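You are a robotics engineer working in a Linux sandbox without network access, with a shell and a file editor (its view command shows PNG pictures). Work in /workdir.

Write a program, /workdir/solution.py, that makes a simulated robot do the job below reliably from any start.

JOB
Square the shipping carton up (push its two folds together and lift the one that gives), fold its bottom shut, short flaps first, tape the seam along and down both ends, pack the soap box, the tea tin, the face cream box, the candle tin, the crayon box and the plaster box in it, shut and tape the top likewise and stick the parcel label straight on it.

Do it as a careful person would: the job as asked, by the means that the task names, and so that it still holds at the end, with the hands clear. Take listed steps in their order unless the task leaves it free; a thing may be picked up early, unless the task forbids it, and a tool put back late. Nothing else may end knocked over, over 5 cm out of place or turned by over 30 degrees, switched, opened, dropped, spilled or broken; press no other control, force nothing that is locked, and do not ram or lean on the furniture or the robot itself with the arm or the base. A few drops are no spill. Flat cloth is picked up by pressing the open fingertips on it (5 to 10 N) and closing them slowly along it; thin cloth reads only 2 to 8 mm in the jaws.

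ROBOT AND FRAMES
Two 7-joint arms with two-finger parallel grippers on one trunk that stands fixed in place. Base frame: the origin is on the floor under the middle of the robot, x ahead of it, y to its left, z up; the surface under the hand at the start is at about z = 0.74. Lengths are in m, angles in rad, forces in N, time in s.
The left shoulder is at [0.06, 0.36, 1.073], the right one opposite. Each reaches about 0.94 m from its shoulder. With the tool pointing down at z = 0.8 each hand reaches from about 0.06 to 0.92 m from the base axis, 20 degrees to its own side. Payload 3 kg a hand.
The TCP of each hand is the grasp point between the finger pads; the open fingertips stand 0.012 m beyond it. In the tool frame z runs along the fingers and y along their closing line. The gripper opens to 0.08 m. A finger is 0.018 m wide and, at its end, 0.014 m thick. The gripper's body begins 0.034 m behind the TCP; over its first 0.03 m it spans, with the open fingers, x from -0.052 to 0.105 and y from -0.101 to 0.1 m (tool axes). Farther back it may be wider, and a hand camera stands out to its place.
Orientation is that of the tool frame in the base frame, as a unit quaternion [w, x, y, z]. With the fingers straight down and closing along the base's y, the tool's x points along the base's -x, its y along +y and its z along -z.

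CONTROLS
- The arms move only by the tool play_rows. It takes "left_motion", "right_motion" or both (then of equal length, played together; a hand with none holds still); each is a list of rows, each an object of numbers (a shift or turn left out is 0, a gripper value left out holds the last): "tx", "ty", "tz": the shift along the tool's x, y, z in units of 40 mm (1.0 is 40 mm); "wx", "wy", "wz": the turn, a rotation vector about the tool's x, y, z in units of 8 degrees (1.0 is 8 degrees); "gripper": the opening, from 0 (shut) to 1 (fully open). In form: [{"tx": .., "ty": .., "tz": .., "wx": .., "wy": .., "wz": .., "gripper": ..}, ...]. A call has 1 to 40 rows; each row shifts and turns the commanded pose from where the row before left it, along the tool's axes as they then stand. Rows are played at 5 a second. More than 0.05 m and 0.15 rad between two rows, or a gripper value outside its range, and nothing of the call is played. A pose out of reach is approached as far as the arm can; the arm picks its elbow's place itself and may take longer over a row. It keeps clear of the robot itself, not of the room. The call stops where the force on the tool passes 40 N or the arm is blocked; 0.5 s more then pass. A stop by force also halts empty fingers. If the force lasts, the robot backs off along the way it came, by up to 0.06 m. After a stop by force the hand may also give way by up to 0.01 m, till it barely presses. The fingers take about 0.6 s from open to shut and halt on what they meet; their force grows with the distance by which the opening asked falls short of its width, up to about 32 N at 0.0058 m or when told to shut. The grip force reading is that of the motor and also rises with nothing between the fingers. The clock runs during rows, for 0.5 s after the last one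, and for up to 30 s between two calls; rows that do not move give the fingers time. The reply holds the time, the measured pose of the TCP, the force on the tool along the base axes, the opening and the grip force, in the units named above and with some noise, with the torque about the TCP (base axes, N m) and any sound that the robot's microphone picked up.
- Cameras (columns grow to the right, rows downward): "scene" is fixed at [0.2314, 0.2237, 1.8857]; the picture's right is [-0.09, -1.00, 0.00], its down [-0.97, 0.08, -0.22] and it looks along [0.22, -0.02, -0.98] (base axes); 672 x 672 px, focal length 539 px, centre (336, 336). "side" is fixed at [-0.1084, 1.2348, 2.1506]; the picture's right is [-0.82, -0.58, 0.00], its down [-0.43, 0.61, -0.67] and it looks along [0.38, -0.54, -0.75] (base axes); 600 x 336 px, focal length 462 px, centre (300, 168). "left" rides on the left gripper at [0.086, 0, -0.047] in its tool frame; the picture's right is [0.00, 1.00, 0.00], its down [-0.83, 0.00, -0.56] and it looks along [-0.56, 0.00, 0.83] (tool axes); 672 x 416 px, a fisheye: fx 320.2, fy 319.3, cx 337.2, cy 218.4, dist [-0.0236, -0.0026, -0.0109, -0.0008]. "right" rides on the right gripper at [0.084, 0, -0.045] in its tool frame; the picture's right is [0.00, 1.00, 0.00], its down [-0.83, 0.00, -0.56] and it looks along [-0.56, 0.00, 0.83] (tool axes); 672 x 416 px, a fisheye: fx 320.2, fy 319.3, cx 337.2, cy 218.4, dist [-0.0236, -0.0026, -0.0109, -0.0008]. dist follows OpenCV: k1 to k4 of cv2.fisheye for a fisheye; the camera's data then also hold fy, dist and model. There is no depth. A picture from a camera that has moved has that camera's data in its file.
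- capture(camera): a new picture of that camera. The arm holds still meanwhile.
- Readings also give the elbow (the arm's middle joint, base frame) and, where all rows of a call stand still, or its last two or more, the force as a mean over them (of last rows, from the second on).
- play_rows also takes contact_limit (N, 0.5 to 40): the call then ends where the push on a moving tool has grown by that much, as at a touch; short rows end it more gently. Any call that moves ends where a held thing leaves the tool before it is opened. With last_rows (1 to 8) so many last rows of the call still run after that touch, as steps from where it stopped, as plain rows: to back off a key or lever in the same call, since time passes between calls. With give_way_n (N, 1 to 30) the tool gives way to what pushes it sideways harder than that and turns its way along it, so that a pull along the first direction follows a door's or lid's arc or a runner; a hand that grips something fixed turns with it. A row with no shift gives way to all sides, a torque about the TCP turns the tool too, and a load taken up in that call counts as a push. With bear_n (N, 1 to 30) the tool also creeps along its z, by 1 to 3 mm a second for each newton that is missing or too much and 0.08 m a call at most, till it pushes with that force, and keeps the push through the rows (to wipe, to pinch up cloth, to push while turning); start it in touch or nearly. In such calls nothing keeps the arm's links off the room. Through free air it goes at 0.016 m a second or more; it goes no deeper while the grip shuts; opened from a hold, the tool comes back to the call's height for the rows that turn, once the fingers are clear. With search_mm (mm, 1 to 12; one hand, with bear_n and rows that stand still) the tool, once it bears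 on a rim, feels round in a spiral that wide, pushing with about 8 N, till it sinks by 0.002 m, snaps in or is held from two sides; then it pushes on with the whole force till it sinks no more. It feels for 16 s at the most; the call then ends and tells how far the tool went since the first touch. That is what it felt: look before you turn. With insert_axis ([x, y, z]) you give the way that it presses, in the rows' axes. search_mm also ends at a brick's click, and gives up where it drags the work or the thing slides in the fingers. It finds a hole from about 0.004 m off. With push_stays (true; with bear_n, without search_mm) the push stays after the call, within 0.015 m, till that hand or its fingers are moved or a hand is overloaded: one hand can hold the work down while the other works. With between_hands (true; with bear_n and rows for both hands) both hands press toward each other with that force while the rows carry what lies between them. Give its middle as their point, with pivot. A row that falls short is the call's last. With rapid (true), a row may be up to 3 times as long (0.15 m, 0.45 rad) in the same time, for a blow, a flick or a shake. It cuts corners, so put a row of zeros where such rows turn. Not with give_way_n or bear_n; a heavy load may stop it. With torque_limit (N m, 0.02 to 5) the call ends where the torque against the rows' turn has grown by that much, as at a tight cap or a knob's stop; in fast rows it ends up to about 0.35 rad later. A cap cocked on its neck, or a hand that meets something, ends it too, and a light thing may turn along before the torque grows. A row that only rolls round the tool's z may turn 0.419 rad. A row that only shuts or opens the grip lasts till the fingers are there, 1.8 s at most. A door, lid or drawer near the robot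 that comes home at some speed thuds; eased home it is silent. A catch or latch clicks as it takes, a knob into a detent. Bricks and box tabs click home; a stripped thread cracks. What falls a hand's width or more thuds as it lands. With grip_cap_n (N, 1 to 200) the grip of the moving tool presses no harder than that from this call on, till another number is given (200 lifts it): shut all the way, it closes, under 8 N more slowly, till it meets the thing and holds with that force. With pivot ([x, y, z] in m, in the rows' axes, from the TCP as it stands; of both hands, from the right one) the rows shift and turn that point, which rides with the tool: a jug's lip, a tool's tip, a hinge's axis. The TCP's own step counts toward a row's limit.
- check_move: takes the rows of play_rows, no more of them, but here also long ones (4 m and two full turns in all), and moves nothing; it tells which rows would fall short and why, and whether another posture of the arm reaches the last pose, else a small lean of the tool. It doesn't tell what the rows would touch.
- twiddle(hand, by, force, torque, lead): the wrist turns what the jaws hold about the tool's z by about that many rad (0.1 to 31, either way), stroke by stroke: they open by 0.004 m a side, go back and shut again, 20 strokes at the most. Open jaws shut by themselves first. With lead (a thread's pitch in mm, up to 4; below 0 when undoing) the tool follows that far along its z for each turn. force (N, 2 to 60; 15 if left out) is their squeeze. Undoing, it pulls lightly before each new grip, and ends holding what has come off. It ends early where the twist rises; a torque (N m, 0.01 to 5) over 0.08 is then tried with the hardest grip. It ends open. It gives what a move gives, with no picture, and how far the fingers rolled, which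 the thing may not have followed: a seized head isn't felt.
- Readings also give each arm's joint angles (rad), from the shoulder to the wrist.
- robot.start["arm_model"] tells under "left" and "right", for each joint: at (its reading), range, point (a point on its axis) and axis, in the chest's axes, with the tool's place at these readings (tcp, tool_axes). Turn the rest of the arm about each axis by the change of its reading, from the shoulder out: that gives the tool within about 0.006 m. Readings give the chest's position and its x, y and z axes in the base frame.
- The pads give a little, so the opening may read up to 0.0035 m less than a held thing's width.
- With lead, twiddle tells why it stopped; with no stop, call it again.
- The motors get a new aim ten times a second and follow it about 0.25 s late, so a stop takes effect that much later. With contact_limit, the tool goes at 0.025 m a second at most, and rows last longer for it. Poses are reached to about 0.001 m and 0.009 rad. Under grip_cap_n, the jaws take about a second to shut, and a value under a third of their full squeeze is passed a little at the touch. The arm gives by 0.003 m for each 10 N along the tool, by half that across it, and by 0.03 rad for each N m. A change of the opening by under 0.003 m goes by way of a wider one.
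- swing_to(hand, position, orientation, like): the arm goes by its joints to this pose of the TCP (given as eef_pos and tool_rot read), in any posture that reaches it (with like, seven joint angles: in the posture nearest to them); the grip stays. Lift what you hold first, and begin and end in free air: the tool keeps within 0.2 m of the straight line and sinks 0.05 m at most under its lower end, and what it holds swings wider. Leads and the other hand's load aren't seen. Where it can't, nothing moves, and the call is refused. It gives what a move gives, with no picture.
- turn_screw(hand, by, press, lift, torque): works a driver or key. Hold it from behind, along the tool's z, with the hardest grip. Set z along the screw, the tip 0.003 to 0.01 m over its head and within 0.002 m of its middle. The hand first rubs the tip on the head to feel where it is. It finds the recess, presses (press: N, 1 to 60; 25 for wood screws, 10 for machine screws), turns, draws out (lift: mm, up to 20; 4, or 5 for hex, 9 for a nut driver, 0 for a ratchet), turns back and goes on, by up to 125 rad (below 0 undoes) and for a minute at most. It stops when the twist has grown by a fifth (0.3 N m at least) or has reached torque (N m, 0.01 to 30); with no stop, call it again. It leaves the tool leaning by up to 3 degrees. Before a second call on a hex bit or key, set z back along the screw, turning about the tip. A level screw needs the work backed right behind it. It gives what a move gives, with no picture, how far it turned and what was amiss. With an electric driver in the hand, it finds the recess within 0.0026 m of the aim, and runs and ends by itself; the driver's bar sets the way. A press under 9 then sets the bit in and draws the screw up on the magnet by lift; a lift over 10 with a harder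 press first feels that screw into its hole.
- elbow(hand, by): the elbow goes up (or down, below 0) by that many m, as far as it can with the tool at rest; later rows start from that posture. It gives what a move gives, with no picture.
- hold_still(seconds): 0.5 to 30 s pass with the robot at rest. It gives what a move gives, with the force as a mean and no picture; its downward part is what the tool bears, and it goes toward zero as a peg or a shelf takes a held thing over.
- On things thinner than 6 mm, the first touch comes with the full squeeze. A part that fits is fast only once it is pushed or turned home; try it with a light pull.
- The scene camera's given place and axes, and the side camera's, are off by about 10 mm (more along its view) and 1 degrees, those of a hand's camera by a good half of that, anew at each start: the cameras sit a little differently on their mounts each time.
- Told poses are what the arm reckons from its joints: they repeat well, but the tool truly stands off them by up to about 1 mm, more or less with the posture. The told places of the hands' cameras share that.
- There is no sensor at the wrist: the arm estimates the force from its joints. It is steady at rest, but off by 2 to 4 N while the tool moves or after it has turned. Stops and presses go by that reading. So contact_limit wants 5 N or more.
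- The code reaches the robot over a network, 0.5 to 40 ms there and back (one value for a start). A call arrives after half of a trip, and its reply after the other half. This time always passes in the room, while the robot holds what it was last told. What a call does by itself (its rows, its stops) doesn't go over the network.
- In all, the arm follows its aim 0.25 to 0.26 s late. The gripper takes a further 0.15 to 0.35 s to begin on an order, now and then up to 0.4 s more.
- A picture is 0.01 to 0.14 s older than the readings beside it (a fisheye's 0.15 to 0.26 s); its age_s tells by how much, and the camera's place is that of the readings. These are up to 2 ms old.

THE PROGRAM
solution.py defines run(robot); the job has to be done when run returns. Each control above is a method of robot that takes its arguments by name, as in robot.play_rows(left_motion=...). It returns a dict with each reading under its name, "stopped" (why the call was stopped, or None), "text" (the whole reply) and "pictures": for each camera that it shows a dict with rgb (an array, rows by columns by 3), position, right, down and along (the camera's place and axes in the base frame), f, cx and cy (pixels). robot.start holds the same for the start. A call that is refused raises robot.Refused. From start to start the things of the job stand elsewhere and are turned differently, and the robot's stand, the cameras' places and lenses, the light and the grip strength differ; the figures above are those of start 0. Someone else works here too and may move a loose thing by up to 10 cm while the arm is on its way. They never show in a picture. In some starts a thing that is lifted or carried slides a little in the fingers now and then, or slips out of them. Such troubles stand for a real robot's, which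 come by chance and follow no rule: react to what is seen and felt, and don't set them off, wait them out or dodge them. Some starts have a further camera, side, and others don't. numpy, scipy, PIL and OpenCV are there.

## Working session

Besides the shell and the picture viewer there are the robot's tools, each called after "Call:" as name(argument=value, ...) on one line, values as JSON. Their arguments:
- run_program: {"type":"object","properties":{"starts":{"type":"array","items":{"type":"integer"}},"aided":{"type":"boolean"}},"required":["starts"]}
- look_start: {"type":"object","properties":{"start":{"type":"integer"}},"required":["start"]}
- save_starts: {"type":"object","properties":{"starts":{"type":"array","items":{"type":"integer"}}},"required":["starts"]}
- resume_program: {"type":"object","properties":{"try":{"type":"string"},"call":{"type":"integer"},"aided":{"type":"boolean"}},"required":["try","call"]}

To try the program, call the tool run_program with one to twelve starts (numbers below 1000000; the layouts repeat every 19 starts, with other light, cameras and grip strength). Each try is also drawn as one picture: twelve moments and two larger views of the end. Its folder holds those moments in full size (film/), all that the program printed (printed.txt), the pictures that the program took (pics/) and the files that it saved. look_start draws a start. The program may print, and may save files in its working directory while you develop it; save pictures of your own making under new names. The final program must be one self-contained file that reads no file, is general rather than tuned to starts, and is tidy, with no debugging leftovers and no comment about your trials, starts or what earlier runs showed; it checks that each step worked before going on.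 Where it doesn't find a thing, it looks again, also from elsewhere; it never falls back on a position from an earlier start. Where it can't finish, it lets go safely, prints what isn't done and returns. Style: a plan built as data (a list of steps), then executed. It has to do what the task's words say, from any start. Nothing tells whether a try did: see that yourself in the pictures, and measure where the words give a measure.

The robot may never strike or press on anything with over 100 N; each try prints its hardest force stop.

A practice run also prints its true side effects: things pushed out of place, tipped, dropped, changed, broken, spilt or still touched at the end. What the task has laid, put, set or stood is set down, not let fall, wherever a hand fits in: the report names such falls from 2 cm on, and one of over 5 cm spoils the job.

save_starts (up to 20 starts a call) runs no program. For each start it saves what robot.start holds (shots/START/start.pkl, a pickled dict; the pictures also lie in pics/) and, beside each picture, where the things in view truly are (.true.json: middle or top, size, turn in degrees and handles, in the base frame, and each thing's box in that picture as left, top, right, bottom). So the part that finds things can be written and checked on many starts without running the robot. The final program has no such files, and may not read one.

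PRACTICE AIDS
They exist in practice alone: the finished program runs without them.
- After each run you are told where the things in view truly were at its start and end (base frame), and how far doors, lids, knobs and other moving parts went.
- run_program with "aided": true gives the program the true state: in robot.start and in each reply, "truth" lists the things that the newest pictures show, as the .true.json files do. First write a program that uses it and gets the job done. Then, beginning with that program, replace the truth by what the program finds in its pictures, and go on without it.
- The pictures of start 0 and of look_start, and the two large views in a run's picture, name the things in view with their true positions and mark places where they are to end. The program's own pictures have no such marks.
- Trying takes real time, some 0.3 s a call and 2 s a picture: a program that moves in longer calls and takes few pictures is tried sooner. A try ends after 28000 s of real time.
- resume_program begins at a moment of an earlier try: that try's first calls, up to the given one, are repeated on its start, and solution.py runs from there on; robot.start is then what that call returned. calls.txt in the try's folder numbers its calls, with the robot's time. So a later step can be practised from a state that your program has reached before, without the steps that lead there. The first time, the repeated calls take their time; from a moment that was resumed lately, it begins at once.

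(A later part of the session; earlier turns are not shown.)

```bash
cd /workdir && cat src/h_job.py
```

```text
# ---------------------------------------------------------------------------- the job

# Where the left and right hand look over the table from: x, y, z, yaw, pitch, roll.
ROUND = (((0.42, 0.45, 1.12, 0, 0, 0), (0.42, -0.12, 1.12, 0, 0, 0)),
         ((0.50, 0.50, 1.08, 0, 40, 0), (0.52, 0.05, 1.08, 0, 32, 0)),
         ((0.50, 0.62, 1.08, -20, 15, -30), (0.50, -0.10, 1.10, -45, 10, -25)),
         ((0.50, 0.32, 1.10, 45, 10, 25), (0.52, -0.28, 1.06, 0, 40, 0)),
         ((0.52, 0.20, 1.10, -30, 25, 0), (0.45, -0.20, 1.10, 30, 15, 15)))
SQUEEZE = 0.0085


def hands_at(*poses):
    return np.concatenate([placed(tool, hand_balls()) for tool in poses])


def border_balls(corners):
    return np.pad(outline(corners, 0.025)[:, 0], ((0, 0), (0, 1)))


class Job:
    """The steps of the job, and what is known of the things."""

    def __init__(self, robot):
        self.rig = Rig(robot)
        self.eyes = Eyes(self.rig)
        self.table = self.tray = self.leaflet = self.gun = self.label = self.flat = self.carton = None
        self.gun_home = None

    # ------------------------------------------------------------------------ looking

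    def look_round(self):
        views = []
        for stations in ROUND:
            self.rig.reach(*(shift(x, y, z) @ turn(X, roll) @ turn(Z, yaw) @ turn(Y, pitch) @ DOWN
                             for x, y, z, yaw, pitch, roll in stations))
            views += self.eyes.snap()
        return views

    def survey(self):
        views = self.look_round()
        self.eyes.calibrate(views)
        top = TopView(views, TABLE + 0.005)
        self.table, self.tray, self.leaflet = find_table(top), find_tray(top), find_leaflet(top)
        self.gun, self.label, self.flat = find_gun(views), find_label(views, FEEDER_TOP), find_flat(views)[0]
        self.rig.room = {**furniture(self.table), "tray": tray_boxes(self.tray), "gun": gun_boxes(self.gun),
                         "leaflet": leaflet_boxes(self.leaflet), "feeder": feeder_boxes(self.label),
                         "items": item_boxes(find_items(views, self.tray))}

    def expect(self, carton):
        self.carton, self.rig.room["carton"] = carton, carton.boxes()

    def watch(self, hand, distance=0.36):
        return look_pose(apply(self.carton.frame, (0, 0, -0.03)), -60 if hand == "left" else 60, 45, distance)

    def see_carton(self):
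        self.rig.reach(*map(self.watch, HANDS))
        self.expect(find_carton(self.eyes.snap(), self.carton))
        return self.carton

    # ------------------------------------------------------------------------ choosing places

    def free_spot(self, balls, near, yaws, inset, extra=lambda spot: 0):
        """A frame on the table, close to the given one, at which the balls are clear of everything."""
        edge, others = self.table[0, 3], self.rig.boxes(but=("table", "carton", "shelf", "stand"))
        places = np.array(list(itertools.product(max(edge + inset, 0.45) + np.arange(0, 0.13, 0.01),
                                                 near[1, 3] + np.arange(-0.2, 0.201, 0.01), [TABLE], [0])))
        spots = []
        for yaw in yaws:
            gaps = clearance(placed(turn(Z, yaw), balls) + places[:, None], others)
            costs = (norm(places[:, :2] - near[:2, 3], axis=1) + abs(wrap(yaw - yaw_of(near))) / 400
                     + 15 * np.maximum(0.008 - gaps, 0) + 2 * np.maximum(0.025 - gaps, 0))
            spots += [(costs[k], level(*places[k, :3], yaw)) for k in np.argsort(costs)[:5]]
        return min(spots, key=lambda spot: spot[0] + extra(spot[1]))[1]

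    def work_spot(self):
        """Where the right arm can run the tape gun over the carton from end to end."""
        shoulder, others = self.rig.arms["right"].shoulder, self.rig.boxes(but=("table", "carton", "stand"))
        walls = border_balls(oblong(-0.125, -0.09, 0.125, 0.09, 0.015))
        hand = hands_at(*lifted(TAPE_TRACK[:12], UPRIGHT_RIM - TABLE))

        def cost(spot):
            return (abs(norm(spot[:2, 3] - shoulder[:2]) - 0.635) + abs(spot[1, 3] - 0.06) / 3
                    + 2 * max(self.table[0, 3] + 0.115 - spot[0, 3], 0)
                    + 10 * max(0.01 - clearance(placed(spot, hand), self.rig.room["leaflet"]), 0)
                    + 10 * max(0.045 - clearance(placed(spot, walls), others), 0))

        return min((level(*shoulder[:2], TABLE, bearing) @ shift(distance) @ turn(Z, -47)
                    for distance in (0.62, 0.635, 0.65) for bearing in range(28, 62)), key=cost)

    # ------------------------------------------------------------------------ setting the carton up

    def see_flat(self):
        self.flat = find_flat_near(self.eyes.snap(), self.flat)
        return self.flat

    def lay_out(self):
        """Slides the flat carton to where both hands have room at its folds."""
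        rig = self.rig
        border = border_balls(oblong(-0.122, -0.138, 0.292, 0.138, 0.01))
        needed = np.concatenate([border, hands_at(stop_pose(-0.01), raise_pose(2, 0, -0.01))])
        middle = shift(WIDTH / 2)

        def scraping(spot):
            way = [placed(between(self.flat @ middle, spot, share) @ inv(middle), border) for share in sweep(0, 1, 0.1)]
            gaps = clearance(np.array(way), rig.boxes(but=("table", "carton", "stand")))
            overhang = self.table[0, 3] - apply(spot, (-0.205, -0.07, 0))[0]
            return 15 * max(min(gaps[0], 0.012) - gaps.min(), overhang, 0) + (yaw_of(spot) + 90) ** 2 / 4000

        spot = self.free_spot(placed(inv(middle), needed), self.flat @ middle, range(-110, -64, 5), 0.12, scraping)

        def hands(*stations):
            return {hand: [lifted(drag_pose(hand, between(self.flat @ middle, spot, share) @ inv(middle)), z)
                           for share, z in stations] for hand in HANDS}

        rig.reach(**hands((0, 0.2)), jaws=dict.fromkeys(HANDS, 0.004))
        self.see_flat()
        slide = [(share, -0.004) for share in sweep(0, 1, 1 / (1 + apart(self.flat, spot)[1] // 10))]
        rig.reach(**hands((0, 0.012), *slide))
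        rig.go(**hands(slide[0]), speed=0.025)
        rig.go(**hands(*slide), speed=0.05)
        rig.rise(*HANDS)
        self.flat = spot @ inv(middle)

    def square(self):
        """Pushes the folds together, lifts the right one, and bends the creases past square."""
        rig = self.rig
        rig.reach(self.flat @ shift(0.03, 0, 0.22) @ stop_pose(0), self.flat @ shift(-0.02, -0.05, 0.22) @ raise_pose(2, 0),
                  jaws={"left": 0.03, "right": OPEN})
        flat = self.see_flat()

        def arc(start, end):
            return [flat @ raise_pose(a, np.interp(a, (20, 80, 92), (0.007, 0.0104, 0.0135))) for a in sweep(start, end, 5)]

        left, right = flat @ stop_pose(-0.01), flat @ raise_pose(2, 0.0005, -0.01)
        rig.reach([lifted(left, 0.03), left], [lifted(right, 0.03), right, *arc(8, 135)])
        rig.go(lifted(left, 0.005), right, speed=0.08)
        rig.go([left, flat @ stop_pose(0.008)], [right, flat @ raise_pose(2, 0.0005)], speed=0.02)
        rig.go(right=[flat @ raise_pose(a, 0.0005) for a in (5, 8, 12, 16, 20, 25, 30, 35, 40)], speed=0.04)
        rig.wait(1)
        rig.go(right=[flat @ raise_pose(*a) for a in ((30, 0.001, -0.002), (20, 0.003, -0.008), (12, 0.007, -0.012))]
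               + arc(12, 90), speed=0.08)
        rig.go(left=[flat @ shift(-x, 0, z) @ stop_pose(0) for x, z in ((0.02, 0.02), (0.05, 0.1), (0.06, 0.21))])
        rig.go(right=arc(95, 135), speed=0.08)
        rig.wait(4)
        rig.go(right=arc(130, 85) + [flat @ shift(0.02, 0, 0.05) @ raise_pose(85, 0)], speed=0.12)
        self.expect(Carton(flat @ shift(0.0475, -HEIGHT / 2, LONG.hinge + CARD / 2) @ turn(X, 90), 0, (0,) * 4, (0,) * 4))
        if abs(self.see_carton().skew) > 12:
            raise Trouble("the carton is not square")

    def tumble(self, start, end, half, first, last):
        """Both hands squeeze the carton, lift it, and roll it by swinging from the first angle to the last.

        start and end are level frames midway between the hands, with x toward the right hand.
        """
        rig = self.rig

        def hands(*stations):
            return {hand: [frame @ squeeze_pose(side, half + gap, angle) for frame, gap, angle in stations]
                    for hand, side in zip(HANDS, (-1, 1))}

        high = [lifted(frame, TABLE + 0.21 - frame[2, 3]) for frame in (start, end)]
        carry = [(between(*high, share), -SQUEEZE, first + (last - first) * share) for share in sweep(0, 1, 1 / 12)]
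        rig.reach(**hands((lifted(start, 0.04), 0.04, first), (start, 0, first), *carry, (end, 0.02, last)),
                  jaws=dict.fromkeys(HANDS, 0.03))
        rig.go(**hands((start, 0.012, first)), speed=0.15)
        rig.go(**hands((start, -SQUEEZE, first)), speed=0.03)
        rig.go(**hands(*carry, (lifted(end, 0.012), -SQUEEZE, last)), speed=0.2)
        rig.go(**hands((end, -SQUEEZE, last), (end, 0.006, last)), speed=0.04)
        rig.go(**hands((lifted(end, 0.01), 0.025, last), (lifted(end, 0.06), 0.05, last)))
        self.expect(self.carton._replace(frame=end @ turn(X, last - first) @ inv(start) @ self.carton.frame))

    def tumbling_spot(self, half, *grips):
        """Room to turn the carton, and for the hands at these heights and angles."""
        hands = [shift(z=z) @ squeeze_pose(side, half + 0.02, angle) for z, angle in grips for side in (-1, 1)]
        return self.free_spot(np.concatenate([hands_at(*hands), beads((0, 0, 0.01), (0, 0, 0.27), 0.15)]),
                              level(*self.work_spot()[:3, 3], -90), range(-105, -69, 5), 0.11)

    def upturn(self):
        """Stands the carton on its top flaps."""
        half, height = LENGTH / 2 + CARD, LONG.length + HEIGHT / 2 + 0.001
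        start = level(*apply(self.carton.frame, (0, 0, -HEIGHT / 2)), yaw_of(self.carton.frame))
        self.tumble(start, lifted(self.tumbling_spot(half, (height, -60)), height), half, 30, -60)
        # Named this way round, it will be turned clockwise, so that its dragging flaps keep it square.
        self.expect(self.carton._replace(frame=self.carton.frame @ turn(Z, 180)))
        self.see_carton()

    def bring(self):
        """Draws the carton to the work spot by its right flap."""
        rig, spot = self.rig, self.work_spot()
        for _ in range(4):
            frame = self.carton.frame
            goal = lifted(spot, frame[2, 3] - TABLE)
            distance, angle = apart(frame, goal)
            if distance < 0.012 and angle < 3:
                return
            point = flap_point(LONG, -1, self.carton.upper[2], 0.07)
            path = rig.easiest("right", [[between(frame, goal, share) @ pose(point) @ axes(-Z, way * X)
                                          for share in sweep(0, 1, 8 / max(angle, 8))] for way in (-1, 1)])
            rig.reach(right=[lifted(path[0], 0.04), *path], jaws={"right": 0.04})
            rig.go(right=path[0], speed=0.12)
            rig.jaws("right", 0)
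            rig.go(right=[lifted(tool, 0.004) for tool in path], speed=0.1)
            rig.jaws("right", 0.04)
            rig.rise("right")
            self.expect(self.carton._replace(frame=goal))
            self.see_carton()
        raise Trouble("the carton does not follow to the work spot")

    def turn_upright(self):
        """Two quarter turns, end over end."""
        half, on_end, upright = WIDTH / 2 + CARD, LENGTH / 2 + CARD + 0.001, 0.075
        spot = self.tumbling_spot(half, (on_end + 0.015, -62), (upright, 28))
        self.tumble(self.carton.frame @ shift(z=-0.04) @ turn(Z, -90), lifted(spot, on_end), half, -60, 30)
        frame = self.see_carton().frame
        start = level(*apply(frame, (0.015, 0, -upright)), yaw_of(frame @ turn(Z, -90)))
        self.tumble(start, lifted(spot, upright + CARD), half, -62, 28)
        self.expect(Carton(self.carton.frame @ shift(z=-HEIGHT) @ turn(Y, 180), 0, (0,) * 4, (90,) * 4))
        self.see_carton()

    # ------------------------------------------------------------------------ flaps

    def bend(self, flaps, angle, sway=0.0):
        """Creases a pair of flaps to this angle, from which they spring about half way back.

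        Swaying to and fro on the table lets a carton that is out of square give way to them.
        """
        rig, carton, inward, paths = self.rig, self.carton, angle > 0, {}
        far_hand = "right" if flaps is SHORT and apply(carton.frame, 0.2 * X)[1] < 0.03 else "left"
        upper = list(carton.upper)
        for hand in HANDS:
            side = 1 if hand == far_hand else -1
            k = flaps.first + (side > 0)
            arc = [carton.frame @ bend_pose(hand, flaps, side, a, inward)
                   for a in np.linspace(upper[k], angle, 31 if sway else abs(angle) // 12 + 4)]
            beside = pose(carton.frame[:3, :3] @ flaps.out * side * (0.016 if inward else -0.012)) @ arc[0]
            back = [arc[round(share * (len(arc) - 1))] for share in (0.85, 0.7, 0.5)]
            arc = [pose(carton.frame[:3, 1] * sway * sin(60 * n) * (n > 6)) @ tool for n, tool in enumerate(arc)]
            paths[hand] = [lifted(beside, 0.045), beside, *arc], [*back, lifted(back[-1], 0.08)]
            upper[k] = (upper[k] + angle) / 2
        rig.reach(**{hand: there for hand, (there, _) in paths.items()}, jaws=dict.fromkeys(HANDS, OPEN))
        rig.go(**{hand: there[1:] for hand, (there, _) in paths.items()}, speed=0.12)
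        rig.wait(1)
        rig.go(**{hand: back for hand, (_, back) in paths.items()}, speed=0.15)
        self.expect(carton._replace(upper=upper))
        self.see_carton()

    def fold_short(self, angle):
        self.bend(SHORT, angle, 0.011 if abs(self.carton.skew) > 1.5 else 0)
        if min(self.carton.upper[:2]) < 45:
            raise Trouble("a short flap is still open")

    def fold_long(self):
        """Pins the short flaps and folds the long ones over them; the left hand stays on these."""
        rig, frame = self.rig, self.carton.frame
        right, left = self.carton.upper[2:]
        pin = frame @ pin_pose()
        push = [frame @ push_pose(angle) for angle in sweep(right, 45, 8)]
        ready = push[0] @ shift(z=-0.018)
        flatten = [frame @ push_pose(angle) for angle in (52, 60, 70, 80, 94)]
        rig.reach([frame @ shift(0, -0.01, 0.11) @ pin_pose(), pin], [ready @ shift(z=-0.03), *push, *flatten],
                  jaws={"left": OPEN, "right": 0})
        rig.go([frame @ shift(0, -0.01, 0.03) @ pin_pose(), pin], ready, speed=0.1)
        rig.go(right=push, speed=0.08)
        rig.go(left=[frame @ shift(0, y, z) @ pin_pose() for y, z in ((0.01, 0.03), (0.03, 0.12))])
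        rig.go(right=flatten, speed=0.08)
        self.expect(self.carton._replace(upper=(90, 90, 90, left)))
        hold = [frame @ hold_pose(angle) for angle in sweep(left, 90, 10)]
        beside = hold[0] @ shift(0, 0.015)
        rig.reach(left=[lifted(beside, 0.05), *hold], jaws={"left": 0.06})
        rig.go(left=[beside, *hold], speed=0.1)
        rig.go(left=lifted(hold[-1], -0.005), speed=0.03)
        rig.go(right=frame @ shift(0.01, -0.05, 0.07) @ push_pose(92))
        self.expect(self.carton._replace(upper=(90,) * 4))
        rig.reach(right=look_pose(apply(frame, (0.03, 0, -0.02)), yaw_of(frame) + 85, 42, 0.36))
        self.expect(find_carton(self.eyes.snap(), self.carton))

    # ------------------------------------------------------------------------ taping

    def slide_gun(self, goal):
        """Slides the gun on the table with the fingertips, so that the hand's body stays high."""
        rig = self.rig
        start, end = (lifted(gun @ GUN_GRIP, 0.035) for gun in (self.gun, goal))
        rig.reach(right=[lifted(start, 0.035), start, end], jaws={"right": 0.045})
        rig.go(right=start, speed=0.08)
        rig.jaws("right", 0)
        rig.go(right=end, speed=0.05)
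        rig.jaws("right", 0.045)
        self.gun, rig.room["gun"] = goal, gun_boxes(goal)

    def take_gun(self):
        rig = self.rig
        rig.reach(right=self.gun @ shift(0.03, 0, 0.17) @ GUN_GRIP, jaws={"right": 0.045})
        self.gun = self.gun_home = find_gun_near(self.eyes.snap("right"), self.gun)
        others = rig.boxes(but=("table", "gun"))

        def cramped(gun):
            gap = clearance(placed(gun @ GUN_GRIP, hand_balls(0.045)), others)
            return 10 * max(0.008 - gap, 0) + apart(gun, self.gun)[0]

        free = min((self.gun @ shift(-back) for back in sweep(0, 0.04, 0.01)), key=cramped)
        if apart(free, self.gun)[0] > 0.005:
            self.slide_gun(free)
        grip = self.gun @ GUN_GRIP
        rig.reach(right=[lifted(grip, 0.05), grip])
        rig.go(right=lifted(grip, 0.005), speed=0.1)
        rig.go(right=grip, speed=0.025)
        if not 0.017 < rig.jaws("right", 0) < 0.026:
            raise Trouble("the tape gun is not in the hand")
        rig.room["gun"], rig.load["right"] = [], placed(inv(GUN_GRIP), GUN_BALLS)
        rig.rise("right", by=0.08)

    def tape(self):
        """Runs the gun up the far end, along the seam and down the near end, and cuts the tape there."""
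        rig, frame = self.rig, self.carton.frame
        rig.reach(right=frame @ TAPE_TRACK)
        rig.go(right=frame @ TAPE_APPROACH, speed=0.1)
        rig.heard.clear()
        rig.go(right=frame @ TAPE_CLIMB, speed=0.04, spin=25)
        rig.go(right=frame @ TAPE_FAR_HALF, speed=0.07)
        if rig.opening("right") > 0.026:
            raise Trouble("the tape gun has caught on the carton")
        brace = frame @ brace_pose()
        rig.rise("left", by=0.03, speed=0.1)
        rig.reach(left=[lifted(brace, 0.03), brace], jaws={"left": OPEN})
        rig.go(left=lifted(brace, -0.004), speed=0.06)
        rig.go(right=frame @ TAPE_NEAR_HALF, speed=0.15)
        for beyond in frame @ TAPE_CORNER:
            rig.go(right=beyond, speed=0.04)
            if rig.torque("right") @ frame[:3, 1] > -0.5:
                break
        rig.go(right=frame @ TAPE_DESCENT, speed=0.04, spin=18)
        rig.go(right=frame @ TAPE_CUT, speed=0.06, spin=18)
        rig.go(right=frame @ TAPE_LEAVE, speed=0.15)
        rig.go(left=frame @ shift(0, 0.06, 0.08) @ brace_pose())
        if "rip" not in rig.heard or "snap" not in rig.heard:
            raise Trouble("the tape was not heard to run and part")

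    def return_gun(self):
        rig, grip = self.rig, self.gun @ GUN_GRIP
        rig.reach(right=[lifted(grip, 0.06), grip])
        rig.go(right=lifted(grip, 0.015), speed=0.12)
        rig.go(right=lifted(grip, 0.001), speed=0.04)
        rig.jaws("right", 0.045)
        rig.room["gun"], rig.load["right"] = gun_boxes(self.gun), np.zeros((0, 4))
        rig.rise("right", by=0.07)
        if apart(self.gun, self.gun_home)[0] > 0.015:
            self.slide_gun(self.gun_home)
            rig.rise("right", by=0.04)
        self.see_carton()

    # ------------------------------------------------------------------------ packing

    def grips(self, item, place):
        """The ways to take an item that lies at place, so that it will stand level in the carton."""
        height, off = (item.size[2] - 0.008, -0.008) if item.side > 0 else (max(item.size[2] - 0.009, 0.015), 0.008)
        facing = pose(rotation=item_pose(item, 0, 0)[:3, :3])
        turns = range(0, 360, 15) if item.round else range(0, 360, 90) if item.side > 0 else (90, 270)
        away = np.cross(unit((place[:3, 3] - self.rig.arms["left"].shoulder) * (1, 1, 0)), Z)
        for lean in (0, 6, 12):
            for angle in turns:
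                grip = place @ turn(Z, angle) @ shift(0, off, height) @ facing
                yield lean, pose(grip[:3, 3], turn(away, lean)[:3, :3] @ grip[:3, :3])

    def pack(self, item):
        rig, (length, width, height) = self.rig, item.size
        rig.reach(look_pose(self.tray[:3, 3], -20, 64, 0.27), self.watch("right", 0.46))
        views = self.eyes.snap()
        places = find_items(views[:1], self.tray)
        frame = self.carton.frame
        rig.room["items"] = item_boxes({each: place for each, place in places.items() if each is not item})
        others = rig.boxes(but=("tray", "table"))
        opening = width + 0.014
        choices = list(self.grips(item, places[item]))
        costs = [lean / 150 + 20 * max(0.002 - clearance(placed(grip, hand_balls(opening)), others), 0) for lean, grip in choices]
        over, grip = rig.easiest("left", [[lifted(grip, 0.06), grip] for _, grip in choices], costs)
        rig.reach(left=[over, grip], jaws={"left": opening})
        rig.go(left=grip, speed=0.1)
        if abs(rig.jaws("left", 0) - width) > 0.006:
            raise Trouble(f"the {item.name} is not in the hand")
        rig.load["left"] = placed(inv(grip) @ places[item], np.array(beads((width / 2 - length / 2, 0, height / 2), (length / 2 - width / 2, 0, height / 2), 0.03)))
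        rig.go(left=over)
        held = grip[2, 3] - places[item][2, 3]
        down = [frame @ item_pose(item, *at) for at in ((0, 0.19), (0, held + 0.035), (0.026, held + 0.015, 12))]
        push = [frame @ item_pose(item, x, height + z, lean) for x, z, lean in
                ((0.02, 0.024, 10), (-0.019, 0.024, -5), (-0.019, 0, -5), (0.008, 0, 0))]
        rig.reach(left=down + push)
        rig.go(left=down, speed=0.15)
        rig.go(left=lifted(down[-1], -0.02), contact_limit=8)
        rig.jaws("left", width + 0.012)
        rig.load["left"] = np.zeros((0, 4))
        if item.row:
            rig.go(left=push[0], speed=0.1)
            rig.go(left=push[1], speed=0.05, jaws={"left": 0})
            rig.go(left=push[2:], speed=0.06)
            rig.jaws("left", OPEN)
        rig.go(left=[frame @ item_pose(item, 0, height + 0.025), down[0]], jaws={"left": width + 0.012})

    # ------------------------------------------------------------------------ labelling

    def stick_label(self):
        rig, frame = self.rig, self.carton.frame
        pinch = shift(-0.042) @ turn(Y, 50) @ shift(-0.013) @ axes(X, Y)
        rig.reach(right=look_pose(self.label[:3, 3], -45, 64, 0.22), jaws={"right": 0.036})
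        self.label = find_label_near(self.eyes.snap("right"), self.label)
        grip = self.label @ pinch
        back = self.label @ shift(-0.04) @ pinch
        rig.reach(right=[lifted(back, 0.06), back, grip])
        rig.go(right=back)
        rig.go(right=grip, speed=0.08)
        rig.jaws("right", 0)
        rig.go(right=self.label @ shift(-0.07, 0, 0.07) @ pinch, speed=0.06)
        rig.load["right"] = np.array(beads((0, 0, 0.03), (0, 0, 0.09), 0.04))
        rig.rise("right")
        goal = frame @ shift(0, -0.045, CARD / 2)
        lay = [goal @ shift(0, 0, z) @ pinch for z in (0.14, 0.09, 0.018)]
        press = goal @ fingertip((0.04, 0, 0), turn(Y, 25) @ axes(-Z, X))
        rig.reach(right=lay)
        rig.go(right=lay[1:], speed=0.08)
        self.eyes.snap()
        rig.reach(left=[lifted(press, 0.06), press], jaws={"left": 0.02})
        rig.go(left=lifted(press, 0.001), speed=0.06)
        rig.jaws("right", 0.006)
        rig.go(right=[goal @ shift(-0.03, 0, 0.03) @ pinch, goal @ shift(-0.08, 0, 0.1) @ pinch], speed=0.06)
        rig.load["right"] = np.zeros((0, 4))
        rig.reach(right=self.watch("right", 0.42))
        rig.go(left=goal @ fingertip((-0.05, 0, -0.003), axes(-Z, X)), speed=0.06)
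        rig.rise("left")
        self.see_carton()


Step = namedtuple("Step", "title action arguments", defaults=[()])


def shutting(part, depth):
    return [Step(f"fold the {part}'s short flaps", Job.fold_short, (depth,)),
            Step(f"fold the {part}'s long flaps", Job.fold_long),
            Step("take the tape gun", Job.take_gun),
            Step(f"tape the {part}", Job.tape),
            Step("put the tape gun back", Job.return_gun)]


PLAN = [
    Step("find the things", Job.survey),
    Step("make room round the flat carton", Job.lay_out),
    Step("square the carton up", Job.square),
    Step("turn its bottom up", Job.upturn),
    Step("bring it into the tape gun's reach", Job.bring),
    *shutting("bottom", 128),
    Step("turn the carton upright", Job.turn_upright),
    Step("bring it into the tape gun's reach", Job.bring),
    Step("spread the top's short flaps", Job.bend, (SHORT, -92)),
    Step("spread the top's long flaps", Job.bend, (LONG, -92)),
    *(Step(f"pack the {item.name}", Job.pack, (item,)) for item in ITEMS),
    Step("set the top's short flaps upright", Job.bend, (SHORT, 30)),
    Step("set the top's long flaps upright", Job.bend, (LONG, 5)),
    *shutting("top", 120),
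    Step("stick the label on", Job.stick_label),
]
```

```bash
cd /workdir && cat src/c_view.py src/d_find.py src/e_room.py src/f_eyes.py
```

```text
# ---------------------------------------------------------------------------- sight

# Colours as log(red / green) and log(blue / green), less the same for the table's wood.
COLOURS = {"wood": (0, 0), "grey": (-0.23, 0.37), "yellow": (-0.05, -0.62), "green": (-0.9, -0.03),
           "pink": (0.15, 0.48), "purple": (0.1, 0.95), "orange": (0.3, -0.5), "blue": (-0.7, 0.75)}


class View:
    """One picture of a hand's fisheye camera."""

    def __init__(self, picture, hand, robot_balls):
        self.hand, self.lens = hand, picture
        self.frame = pose(picture["position"]) @ axes(vec(*picture["along"]), vec(*picture["right"]))
        self.centre, self.focal = vec(picture["cx"], picture["cy"]), vec(picture["f"], picture["fy"])
        self.light = np.log(picture["rgb"].astype("f4") + 8)
        rows, columns = self.light.shape[:2]
        pixels = np.stack(np.meshgrid(np.arange(2, columns, 4), np.arange(2, rows, 4)), -1)
        rays, clear = self.rays(pixels), norm(pixels - self.centre, axis=-1) < 330
        for ball in robot_balls:
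            way = ball[:3] - self.eye
            if norm(way) > ball[3] + 0.02:
                clear &= rays @ way < math.sqrt(way @ way - ball[3] ** 2)
        clear[[0, -1]] = False
        self.clear = cv2.resize(clear.astype("f4"), (columns, rows), interpolation=cv2.INTER_NEAREST)
        smooth = cv2.GaussianBlur(self.light, (0, 0), 0.9)
        self.slopes = [cv2.Sobel(smooth, -1, 1 - k, k) / 8 for k in (0, 1)]
        self.masks = {}

    @property
    def eye(self):
        return self.frame[:3, 3]

    def correct(self, mount, wood):
        """Allows for how the camera sits on its mount, and sorts the pixels by colour."""
        self.frame = self.frame @ mount
        light = cv2.GaussianBlur(self.light, (0, 0), 0.8) - wood
        tint, shade = light[..., ::2] - light[..., 1:2], light.mean(-1)
        nearest = np.argmin([((tint - colour) ** 2).sum(-1) for colour in COLOURS.values()], axis=0)
        masks = {name: nearest == k for k, name in enumerate(COLOURS)}
        sample = (self.clear > 0) & (masks["wood"] | (masks["wood"].mean() < 0.03))
        shade -= np.median(shade[sample])
        masks["white"], masks["dark"] = masks["grey"] & (shade > 0.15), masks["grey"] & (shade <= 0.15)
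        self.masks = {name: mask.astype("f4") for name, mask in masks.items()}
        return self

    def bent(self, angle):
        return 1 + sum(k * angle ** (2 * n + 2) for n, k in enumerate(self.lens["dist"]))

    def pixels(self, points):
        local = (points - self.eye) @ self.frame[:3, :3]
        aside = norm(local[..., :2], axis=-1, keepdims=True) + 1e-12
        angle = np.minimum(np.arctan2(aside, local[..., 2:]), 1.4)
        return self.centre + self.focal * local[..., :2] / aside * angle * self.bent(angle)

    def rays(self, pixels):
        aside = (pixels - self.centre) / self.focal + 1e-9
        angle = seen = norm(aside, axis=-1, keepdims=True)
        for _ in range(6):
            angle = np.minimum(seen / self.bent(angle), 1.4)
        return np.concatenate([aside / seen * np.sin(angle), np.cos(angle)], -1) @ self.frame[:3, :3].T

    def sees(self, points, solids=()):
        seen = sample(self.clear, self.pixels(points)) > 0.9
        for solid in solids:
            seen &= ~solid.hides(self.eye, points)
        return seen

    def edge(self, pixels, normals):
        """From 0 to 1, how clearly an edge with the row's normal runs through each pixel."""
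        right, down = (sample(slope, pixels) for slope in self.slopes)
        a, b = normals.T[:, :, None, None]
        step = np.maximum(norm(a * right + b * down, axis=-1) - 2 * norm(b * right - a * down, axis=-1), 0)
        return step / (step + 0.04)


def sample(image, pixels):
    grid = np.float32(pixels if pixels.ndim == 3 else pixels[None])
    return cv2.remap(image, grid, None, cv2.INTER_LINEAR).reshape(pixels.shape[:-1] + image.shape[2:])


def oblong(x0, y0, x1, y1, z=0.0):
    return np.array([(x0, y0, z), (x1, y0, z), (x1, y1, z), (x0, y1, z)], float)


def disc(centre, radius):
    return centre + radius * np.array([(cos(a), sin(a), 0) for a in range(0, 360, 10)])


def line(a, b, step=0.005):
    """A straight edge, cut into short pieces."""
    points = np.linspace(a, b, math.ceil(norm(np.subtract(a, b)) / step - 1e-6) + 1)
    return np.stack([points[:-1], points[1:]], 1)


def outline(corners, step=0.005):
    return np.concatenate([line(a, b, step) for a, b in zip(corners, np.roll(corners, -1, 0))])


def fit(views, model, values, spans, rounds=(1, 0.35, 0.12, 0.04)):
    """Lays a model's edges on the pictures' edges; returns the values and how well they lie.

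    model(*values) gives the pieces of its edges and the solids that may hide them.
    """
    values, spans = vec(*values), vec(*spans)
    ticks = np.linspace(-1, 1, {1: 41, 2: 21, 3: 13, 4: 7}[len(values)])
    grid, middle, quality = np.array(list(itertools.product(ticks, repeat=len(values)))), 60, 0.0
    for share in rounds:
        pieces, solids = model(*values)
        nudged = [model(*(values + nudge))[0].mean(1) for nudge in np.diag(spans * share / 100)]
        score, count = np.zeros(len(grid)), 0
        for view in views:
            seen = view.sees(pieces.mean(1), solids)
            if not seen.any():
                continue
            pixels = view.pixels(pieces[seen].mean(1))
            along = unit(view.pixels(pieces[seen, 1]) - view.pixels(pieces[seen, 0]))
            normals = along[:, ::-1] * (-1, 1)
            rates = np.array([100 * ((view.pixels(n[seen]) - pixels) * normals).sum(1) for n in nudged])
            reach = np.abs(rates).sum(0) + 1e-6
            offsets = reach[:, None, None] * np.linspace(-1, 1, 2 * middle + 1)[:, None]
            edges = view.edge(pixels[:, None] + normals[:, None] * offsets, normals)
            edges = maximum_filter1d(edges, 2 * (middle // len(ticks) // 2) + 1, axis=1)
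            index = np.rint(middle * (1 + grid @ rates / reach)).astype(int)
            score += edges[np.arange(len(edges)), index].sum(1)
            count += len(edges)
        if count:
            values, quality = values + grid[score.argmax()] * spans * share, score.max() / count
    return values, quality


def fit_frame(views, frame, pieces, solids=(), reach=0.012, angle=5):
    """fit for a rigid thing that may have slid and turned on the table."""
    def model(x, y, yaw):
        placed = level(x, y, frame[2, 3], yaw)
        return apply(placed, pieces), [Box(placed @ s.frame, -s.half, s.half) for s in solids]

    (x, y, yaw), quality = fit(views, model, (*frame[:2, 3], yaw_of(frame)), (reach, reach, angle))
    return level(x, y, frame[2, 3], yaw), quality


class TopView:
    """The pictures laid onto a level plane."""

    def __init__(self, views, z, low=(0.1, -0.75), high=(1.1, 0.85), cell=0.004):
        self.views, self.z, self.cell = views, z, cell
        self.xs, self.ys = (np.arange(a, b, cell) for a, b in zip(low, high))
        self.points = np.stack(np.broadcast_arrays(self.xs, self.ys[:, None], z), -1)
        self.pixels = [view.pixels(self.points) for view in views]
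        self.weights = [(sample(view.clear, pixels) > 0.9) / norm(self.points - view.eye, axis=-1) ** 6
                        for view, pixels in zip(views, self.pixels)]

    def blend(self, layers):
        return np.float32(sum(w * layer for w, layer in zip(self.weights, layers)) / (sum(self.weights) + 1e-9))

    def colour(self, name):
        return self.blend(sample(view.masks[name], pixels) for view, pixels in zip(self.views, self.pixels))

    def strokes(self):
        """The edges, as the cosine and sine of twice their normals' angle."""
        layers = []
        for view, pixels in zip(self.views, self.pixels):
            shade = cv2.GaussianBlur(sample(view.light.mean(-1), pixels), (0, 0), 0.7)
            slope = (cv2.Sobel(shade, -1, 1, 0) + 1j * cv2.Sobel(shade, -1, 0, 1)) / 8
            layers.append(slope ** 2 / (np.abs(slope) ** 2 + 0.02 ** 2))
        parts = [self.blend(part(layer) for layer in layers) for part in (np.real, np.imag)]
        return [part - cv2.GaussianBlur(part, (0, 0), 5) for part in parts]

    def search(self, layers, kernels, yaws):
        """The frame at which kernels(yaw) agree best with the layers, and how well."""
        best = (None, -np.inf)
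        for yaw in yaws:
            score = sum(cv2.filter2D(layer, -1, kernel, borderType=cv2.BORDER_CONSTANT)
                        for layer, kernel in zip(layers, kernels(yaw)))
            row, column = np.unravel_index(score.argmax(), score.shape)
            if score[row, column] > best[1]:
                best = level(self.xs[column], self.ys[row], self.z, yaw), score[row, column]
        return best

    def find_patches(self, patches, yaws):
        """Searches for a pattern of (colour, weight, polygon); it scores each colour's share."""
        size = int(max(norm(shape[:, :2], axis=1).max() for _, _, shape in patches) / self.cell) + 2
        names = sorted({name for name, _, _ in patches})

        def kernels(yaw):
            drawn = {name: np.zeros((2 * size + 1,) * 2, "f4") for name in names}
            for name, weight, shape in patches:
                corners = np.int32(16 * (apply(turn(Z, yaw), shape)[:, :2] / self.cell + size))
                patch = cv2.fillPoly(np.zeros_like(drawn[name]), [corners], 1, shift=4)
                drawn[name] += weight * patch / patch.sum()
            return drawn.values()

        return self.search([self.colour(name) for name in names], kernels, yaws)

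    def find_edges(self, pieces, yaws):
        size = int(norm(pieces[..., :2], axis=-1).max() / self.cell) + 3

        def kernels(yaw):
            turned = apply(turn(Z, yaw), pieces)
            columns, rows = np.rint(turned.mean(1)[:, :2] / self.cell + size).astype(int).T
            along = unit(turned[:, 1] - turned[:, 0])
            drawn = np.zeros((2 * size + 1,) * 2, "c8")
            drawn[rows, columns] = -(along[:, 0] + 1j * along[:, 1]) ** 2 / len(pieces)
            return [cv2.GaussianBlur(part.copy(), (0, 0), 0.6) for part in (drawn.real, drawn.imag)]

        return self.search(self.strokes(), kernels, yaws)


def wood_colour(views):
    light = np.concatenate([view.light[view.clear > 0][::7] for view in views])
    warmth = light[:, 0] - light[:, 2]
    return np.median(light[warmth > np.percentile(warmth, 85) - 0.2], axis=0)


def camera_mounts(views):
    """How each hand's camera sits off its told place: rays to the same spot have to meet."""
    top, spots = TopView(views, TABLE + 0.04, (0.2, -0.65), (1.05, 0.8), 0.0012), []
    for view, pixels in zip(views, top.pixels):
        shade = cv2.normalize(np.exp(view.light.mean(-1) / 2), None, 0, 255, cv2.NORM_MINMAX)
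        clear = sample(cv2.erode(view.clear, np.ones((13, 13))), pixels)
        keys, looks = cv2.SIFT_create(1500, contrastThreshold=0.02).detectAndCompute(
            np.uint8(sample(shade, pixels)), np.uint8(clear))
        points = sample(np.float32(top.points), np.array([key.pt for key in keys]) - 0.25)
        spots.append((unit(points - view.eye) @ view.frame[:3, :3], looks))
    pairs = np.unique([(i, j, *spots[i][0][best.queryIdx], *spots[j][0][best.trainIdx])
                       for i, j in itertools.combinations(range(len(views)), 2)
                       for best, second in cv2.BFMatcher().knnMatch(spots[i][1], spots[j][1], k=2)
                       if best.distance < 0.72 * second.distance], axis=0)

    def mounts(values):
        return {hand: pose(v[:3], Rotation.from_rotvec(v[3:]).as_matrix())
                for hand, v in zip(HANDS, values.reshape(2, 6))}

    def meeting(values, pairs):
        """By how many pixels each pair of rays miss each other, and at what height."""
        mount = mounts(values)
        frames = np.array([view.frame @ mount[view.hand] for view in views])
        one, two = frames[pairs[:, :2].astype(int).T]
        a = np.einsum("nij,nj->ni", one[:, :3, :3], pairs[:, 2:5])
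        b = np.einsum("nij,nj->ni", two[:, :3, :3], pairs[:, 5:])
        base, normal = two[:, :3, 3] - one[:, :3, 3], np.cross(a, b)
        far_a, far_b = ((np.cross(base, ray) * normal).sum(1) / (normal ** 2).sum(1) for ray in (b, a))
        miss = views[0].focal[0] * (base * unit(normal)).sum(1) / np.hypot(far_a, far_b)
        return miss, one[:, 2, 3] + far_a * a[:, 2]

    values, usual = np.zeros(12), np.tile([0.006] * 3 + [0.008] * 3, 2)
    miss, height = meeting(values, pairs)
    pairs = pairs[(np.abs(miss) < 20) & (height > TABLE - 0.06) & (height < TABLE + 0.3)]
    if len(pairs) < 60:
        raise Trouble("the pictures show too little to set the hands' cameras by")
    for leeway in (4, 1, 0.4):
        values = least_squares(lambda v: np.r_[meeting(v, pairs)[0], 0.4 * v / usual], values,
                               loss="cauchy", f_scale=leeway, x_scale=usual).x
    return mounts(values)


def find_table(top):
    """The frame at the table's near left corner."""
    wood = top.colour("wood")

    def rise(profile):
        return np.convolve(profile, [1] * 8 + [-1] * 8, "same")

    ahead = rise(wood[np.abs(top.ys) < 0.4].mean(0))[top.xs < 0.6]
    aside = rise(wood[:, np.abs(top.xs - 0.6) < 0.15].mean(1))
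    sides = np.interp(top.ys - TABLE_WIDTH, top.ys, aside) - aside
    return shift(top.xs[ahead.argmax()], top.ys[np.where(top.ys > 0.35, sides, 0).argmax()], TABLE)


def find_tray(top):
    inner, outer = oblong(-0.16, -0.095, 0.16, 0.095), oblong(-0.18, -0.115, 0.18, 0.115)
    frame, score = top.find_patches([("wood", -3, inner), ("wood", 2, outer), ("dark", 0.5, inner),
                                     *((c, 4, inner) for c in ("yellow", "green", "pink", "purple"))],
                                    range(0, 180, 4))
    return frame if score > 0.5 else None


def find_leaflet(top):
    """The middle of the leaflet's foot, with x pointing under it."""
    frame, score = top.find_patches([("grey", 1, oblong(0, -0.21, 0.02, 0.21)),
                                     ("white", 0.5, oblong(0, -0.21, 0.15, 0.21)),
                                     ("wood", 1, oblong(-0.02, -0.21, 0, 0.21))], range(-30, 31, 2))
    return frame if score > 1.5 else None


GUN_EDGES = np.concatenate([outline(disc(ROLL, ROLL_RADIUS)), outline(disc(ROLL, CORE_RADIUS)),
                            *(line((-0.06, y, z), (0.055, y, z), 0.003)
                              for y in (-0.011, 0.011) for z in (-0.017, 0.017)),
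                            line((-0.06, -0.011, 0.017), (-0.06, 0.011, 0.017), 0.002)])
GUN_SOLIDS = [Box(pose(), (-0.06, -0.011, -0.017), (0.06, 0.011, 0.017)),
              Box(pose(ROLL), (-0.04, -0.04, -0.048), (0.04, 0.04, 0))]


def find_gun(views, **area):
    top = TopView(views, GUN_HEIGHT + 0.02, **area)
    frame, score = top.find_patches([("blue", 1, disc(ROLL, CORE_RADIUS)), ("orange", 2, disc(ROLL, ROLL_RADIUS)),
                                     ("orange", -1, disc(ROLL, CORE_RADIUS)),
                                     ("blue", 1, oblong(-0.06, -0.011, 0.06, 0.011))], range(0, 360, 4))
    if score < 1.6:
        return None
    frame[2, 3] = GUN_HEIGHT
    return fit_frame(views, frame, GUN_EDGES, GUN_SOLIDS)[0]


def find_label(views, z, **area):
    """The label's middle, with x along it and pointing away from the robot."""
    a, b = LABEL_LENGTH / 2, LABEL_WIDTH / 2
    paper = oblong(-a, -b, a, b)
    frame, score = TopView(views, z, **area).find_patches(
        [("white", 2, paper), ("white", -1.7, oblong(-a - 0.014, -b - 0.014, a + 0.014, b + 0.014))],
        range(-90, 90, 6))
    return fit_frame(views, frame, outline(paper, 0.003), reach=0.008)[0] if score > 0.45 else None


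def flat_edges():
    """The flat carton from above, in the frame of the long wall that lies on the table."""
    left, joint, right = -LENGTH / 2, WIDTH - LENGTH / 2, WIDTH + LENGTH / 2
    pieces = []
    for flaps, a, b, z in ((SHORT, left, joint, 0.007), (LONG, joint, right, FLAT_TOP)):
        crease = HEIGHT / 2 + flaps.height
        edge = crease + flaps.length
        pieces += [line((a, y, z), (b, y, FLAT_TOP)) for y in (-edge, -crease, crease, edge)]
        pieces += [line((a, -edge, z), (a, edge, z)), line((b, -edge, FLAT_TOP), (b, edge, FLAT_TOP))]
    return np.concatenate(pieces)


def find_flat(views, **area):
    frame, score = TopView(views, TABLE + 0.011, cell=0.003, **area).find_edges(flat_edges(), range(0, 360, 2))
    frame[2, 3] = TABLE
    frame, quality = fit_frame(views, frame, flat_edges(), reach=0.008, angle=2.5)
    return frame, score, quality


def furniture(table):
    """The table, the robot's stand, the rack at the table's right end and the shelf over its far side."""
    return {"table": [Box(table, (0, 0.6, -0.1), (0.8, -TABLE_WIDTH, 0))],
            "stand": [Box(pose(), (-0.2, -0.05, 0.7), (-0.11, 0.05, 2)), Box(pose(), (-0.3, -0.5, 0), (0.17, 0.5, TABLE))],
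            "rack": [Box(table, (-1, -TABLE_WIDTH - 0.02, -0.7), (0.8, -2, 1.3))],
            "shelf": [Box(table, (0.58, 1, 0.56), (1, -2, 0.9))]}


def tray_boxes(tray):
    return [Box(shift(z=TABLE - tray[2, 3]) @ tray, (-0.162, -0.097, 0), (0.162, 0.097, 0.016))]


def item_boxes(places):
    return [(Drum if item.round else Box)(place, vec(*item.size) * (-0.5, -0.5, 0), vec(*item.size) * (0.5, 0.5, 1))
            for item, place in places.items()]


def leaflet_boxes(leaflet):
    return [Box(leaflet @ turn(Y, 20), (0, -0.215, 0), (0.18, 0.215, 0.283))]


def gun_boxes(gun):
    return [Box(gun, (-0.06, -0.012, -0.029), (0.08, 0.012, 0.018)),
            Drum(gun, (0.076, -0.028, -0.029), (0.184, 0.08, 0.029)),
            Box(gun, (0.17, -0.046, -0.029), (0.248, 0, 0.029))]


def feeder_boxes(label):
    return [Box(label, (-0.034, -0.06, TABLE - FEEDER_TOP), (0.085, 0.06, 0)),
            Box(label, (-LABEL_LENGTH / 2, -LABEL_WIDTH / 2, -0.003), (0, LABEL_WIDTH / 2, 0.001))]


class Eyes:
    """Takes pictures with the hands' cameras, and finds the things in them."""

    def __init__(self, rig):
        self.rig, self.mounts, self.wood = rig, None, None

    def snap(self, *hands):
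        self.rig.wait()
        balls = np.concatenate([self.rig.body(hand)[0] for hand in HANDS])
        views = [View(self.rig.robot.capture(camera=hand)["pictures"][hand], hand, balls) for hand in hands or HANDS]
        return [view.correct(self.mounts[view.hand], self.wood) for view in views] if self.mounts else views

    def calibrate(self, views):
        self.mounts, self.wood = camera_mounts(views), wood_colour(views)
        for view in views:
            view.correct(self.mounts[view.hand], self.wood)
```

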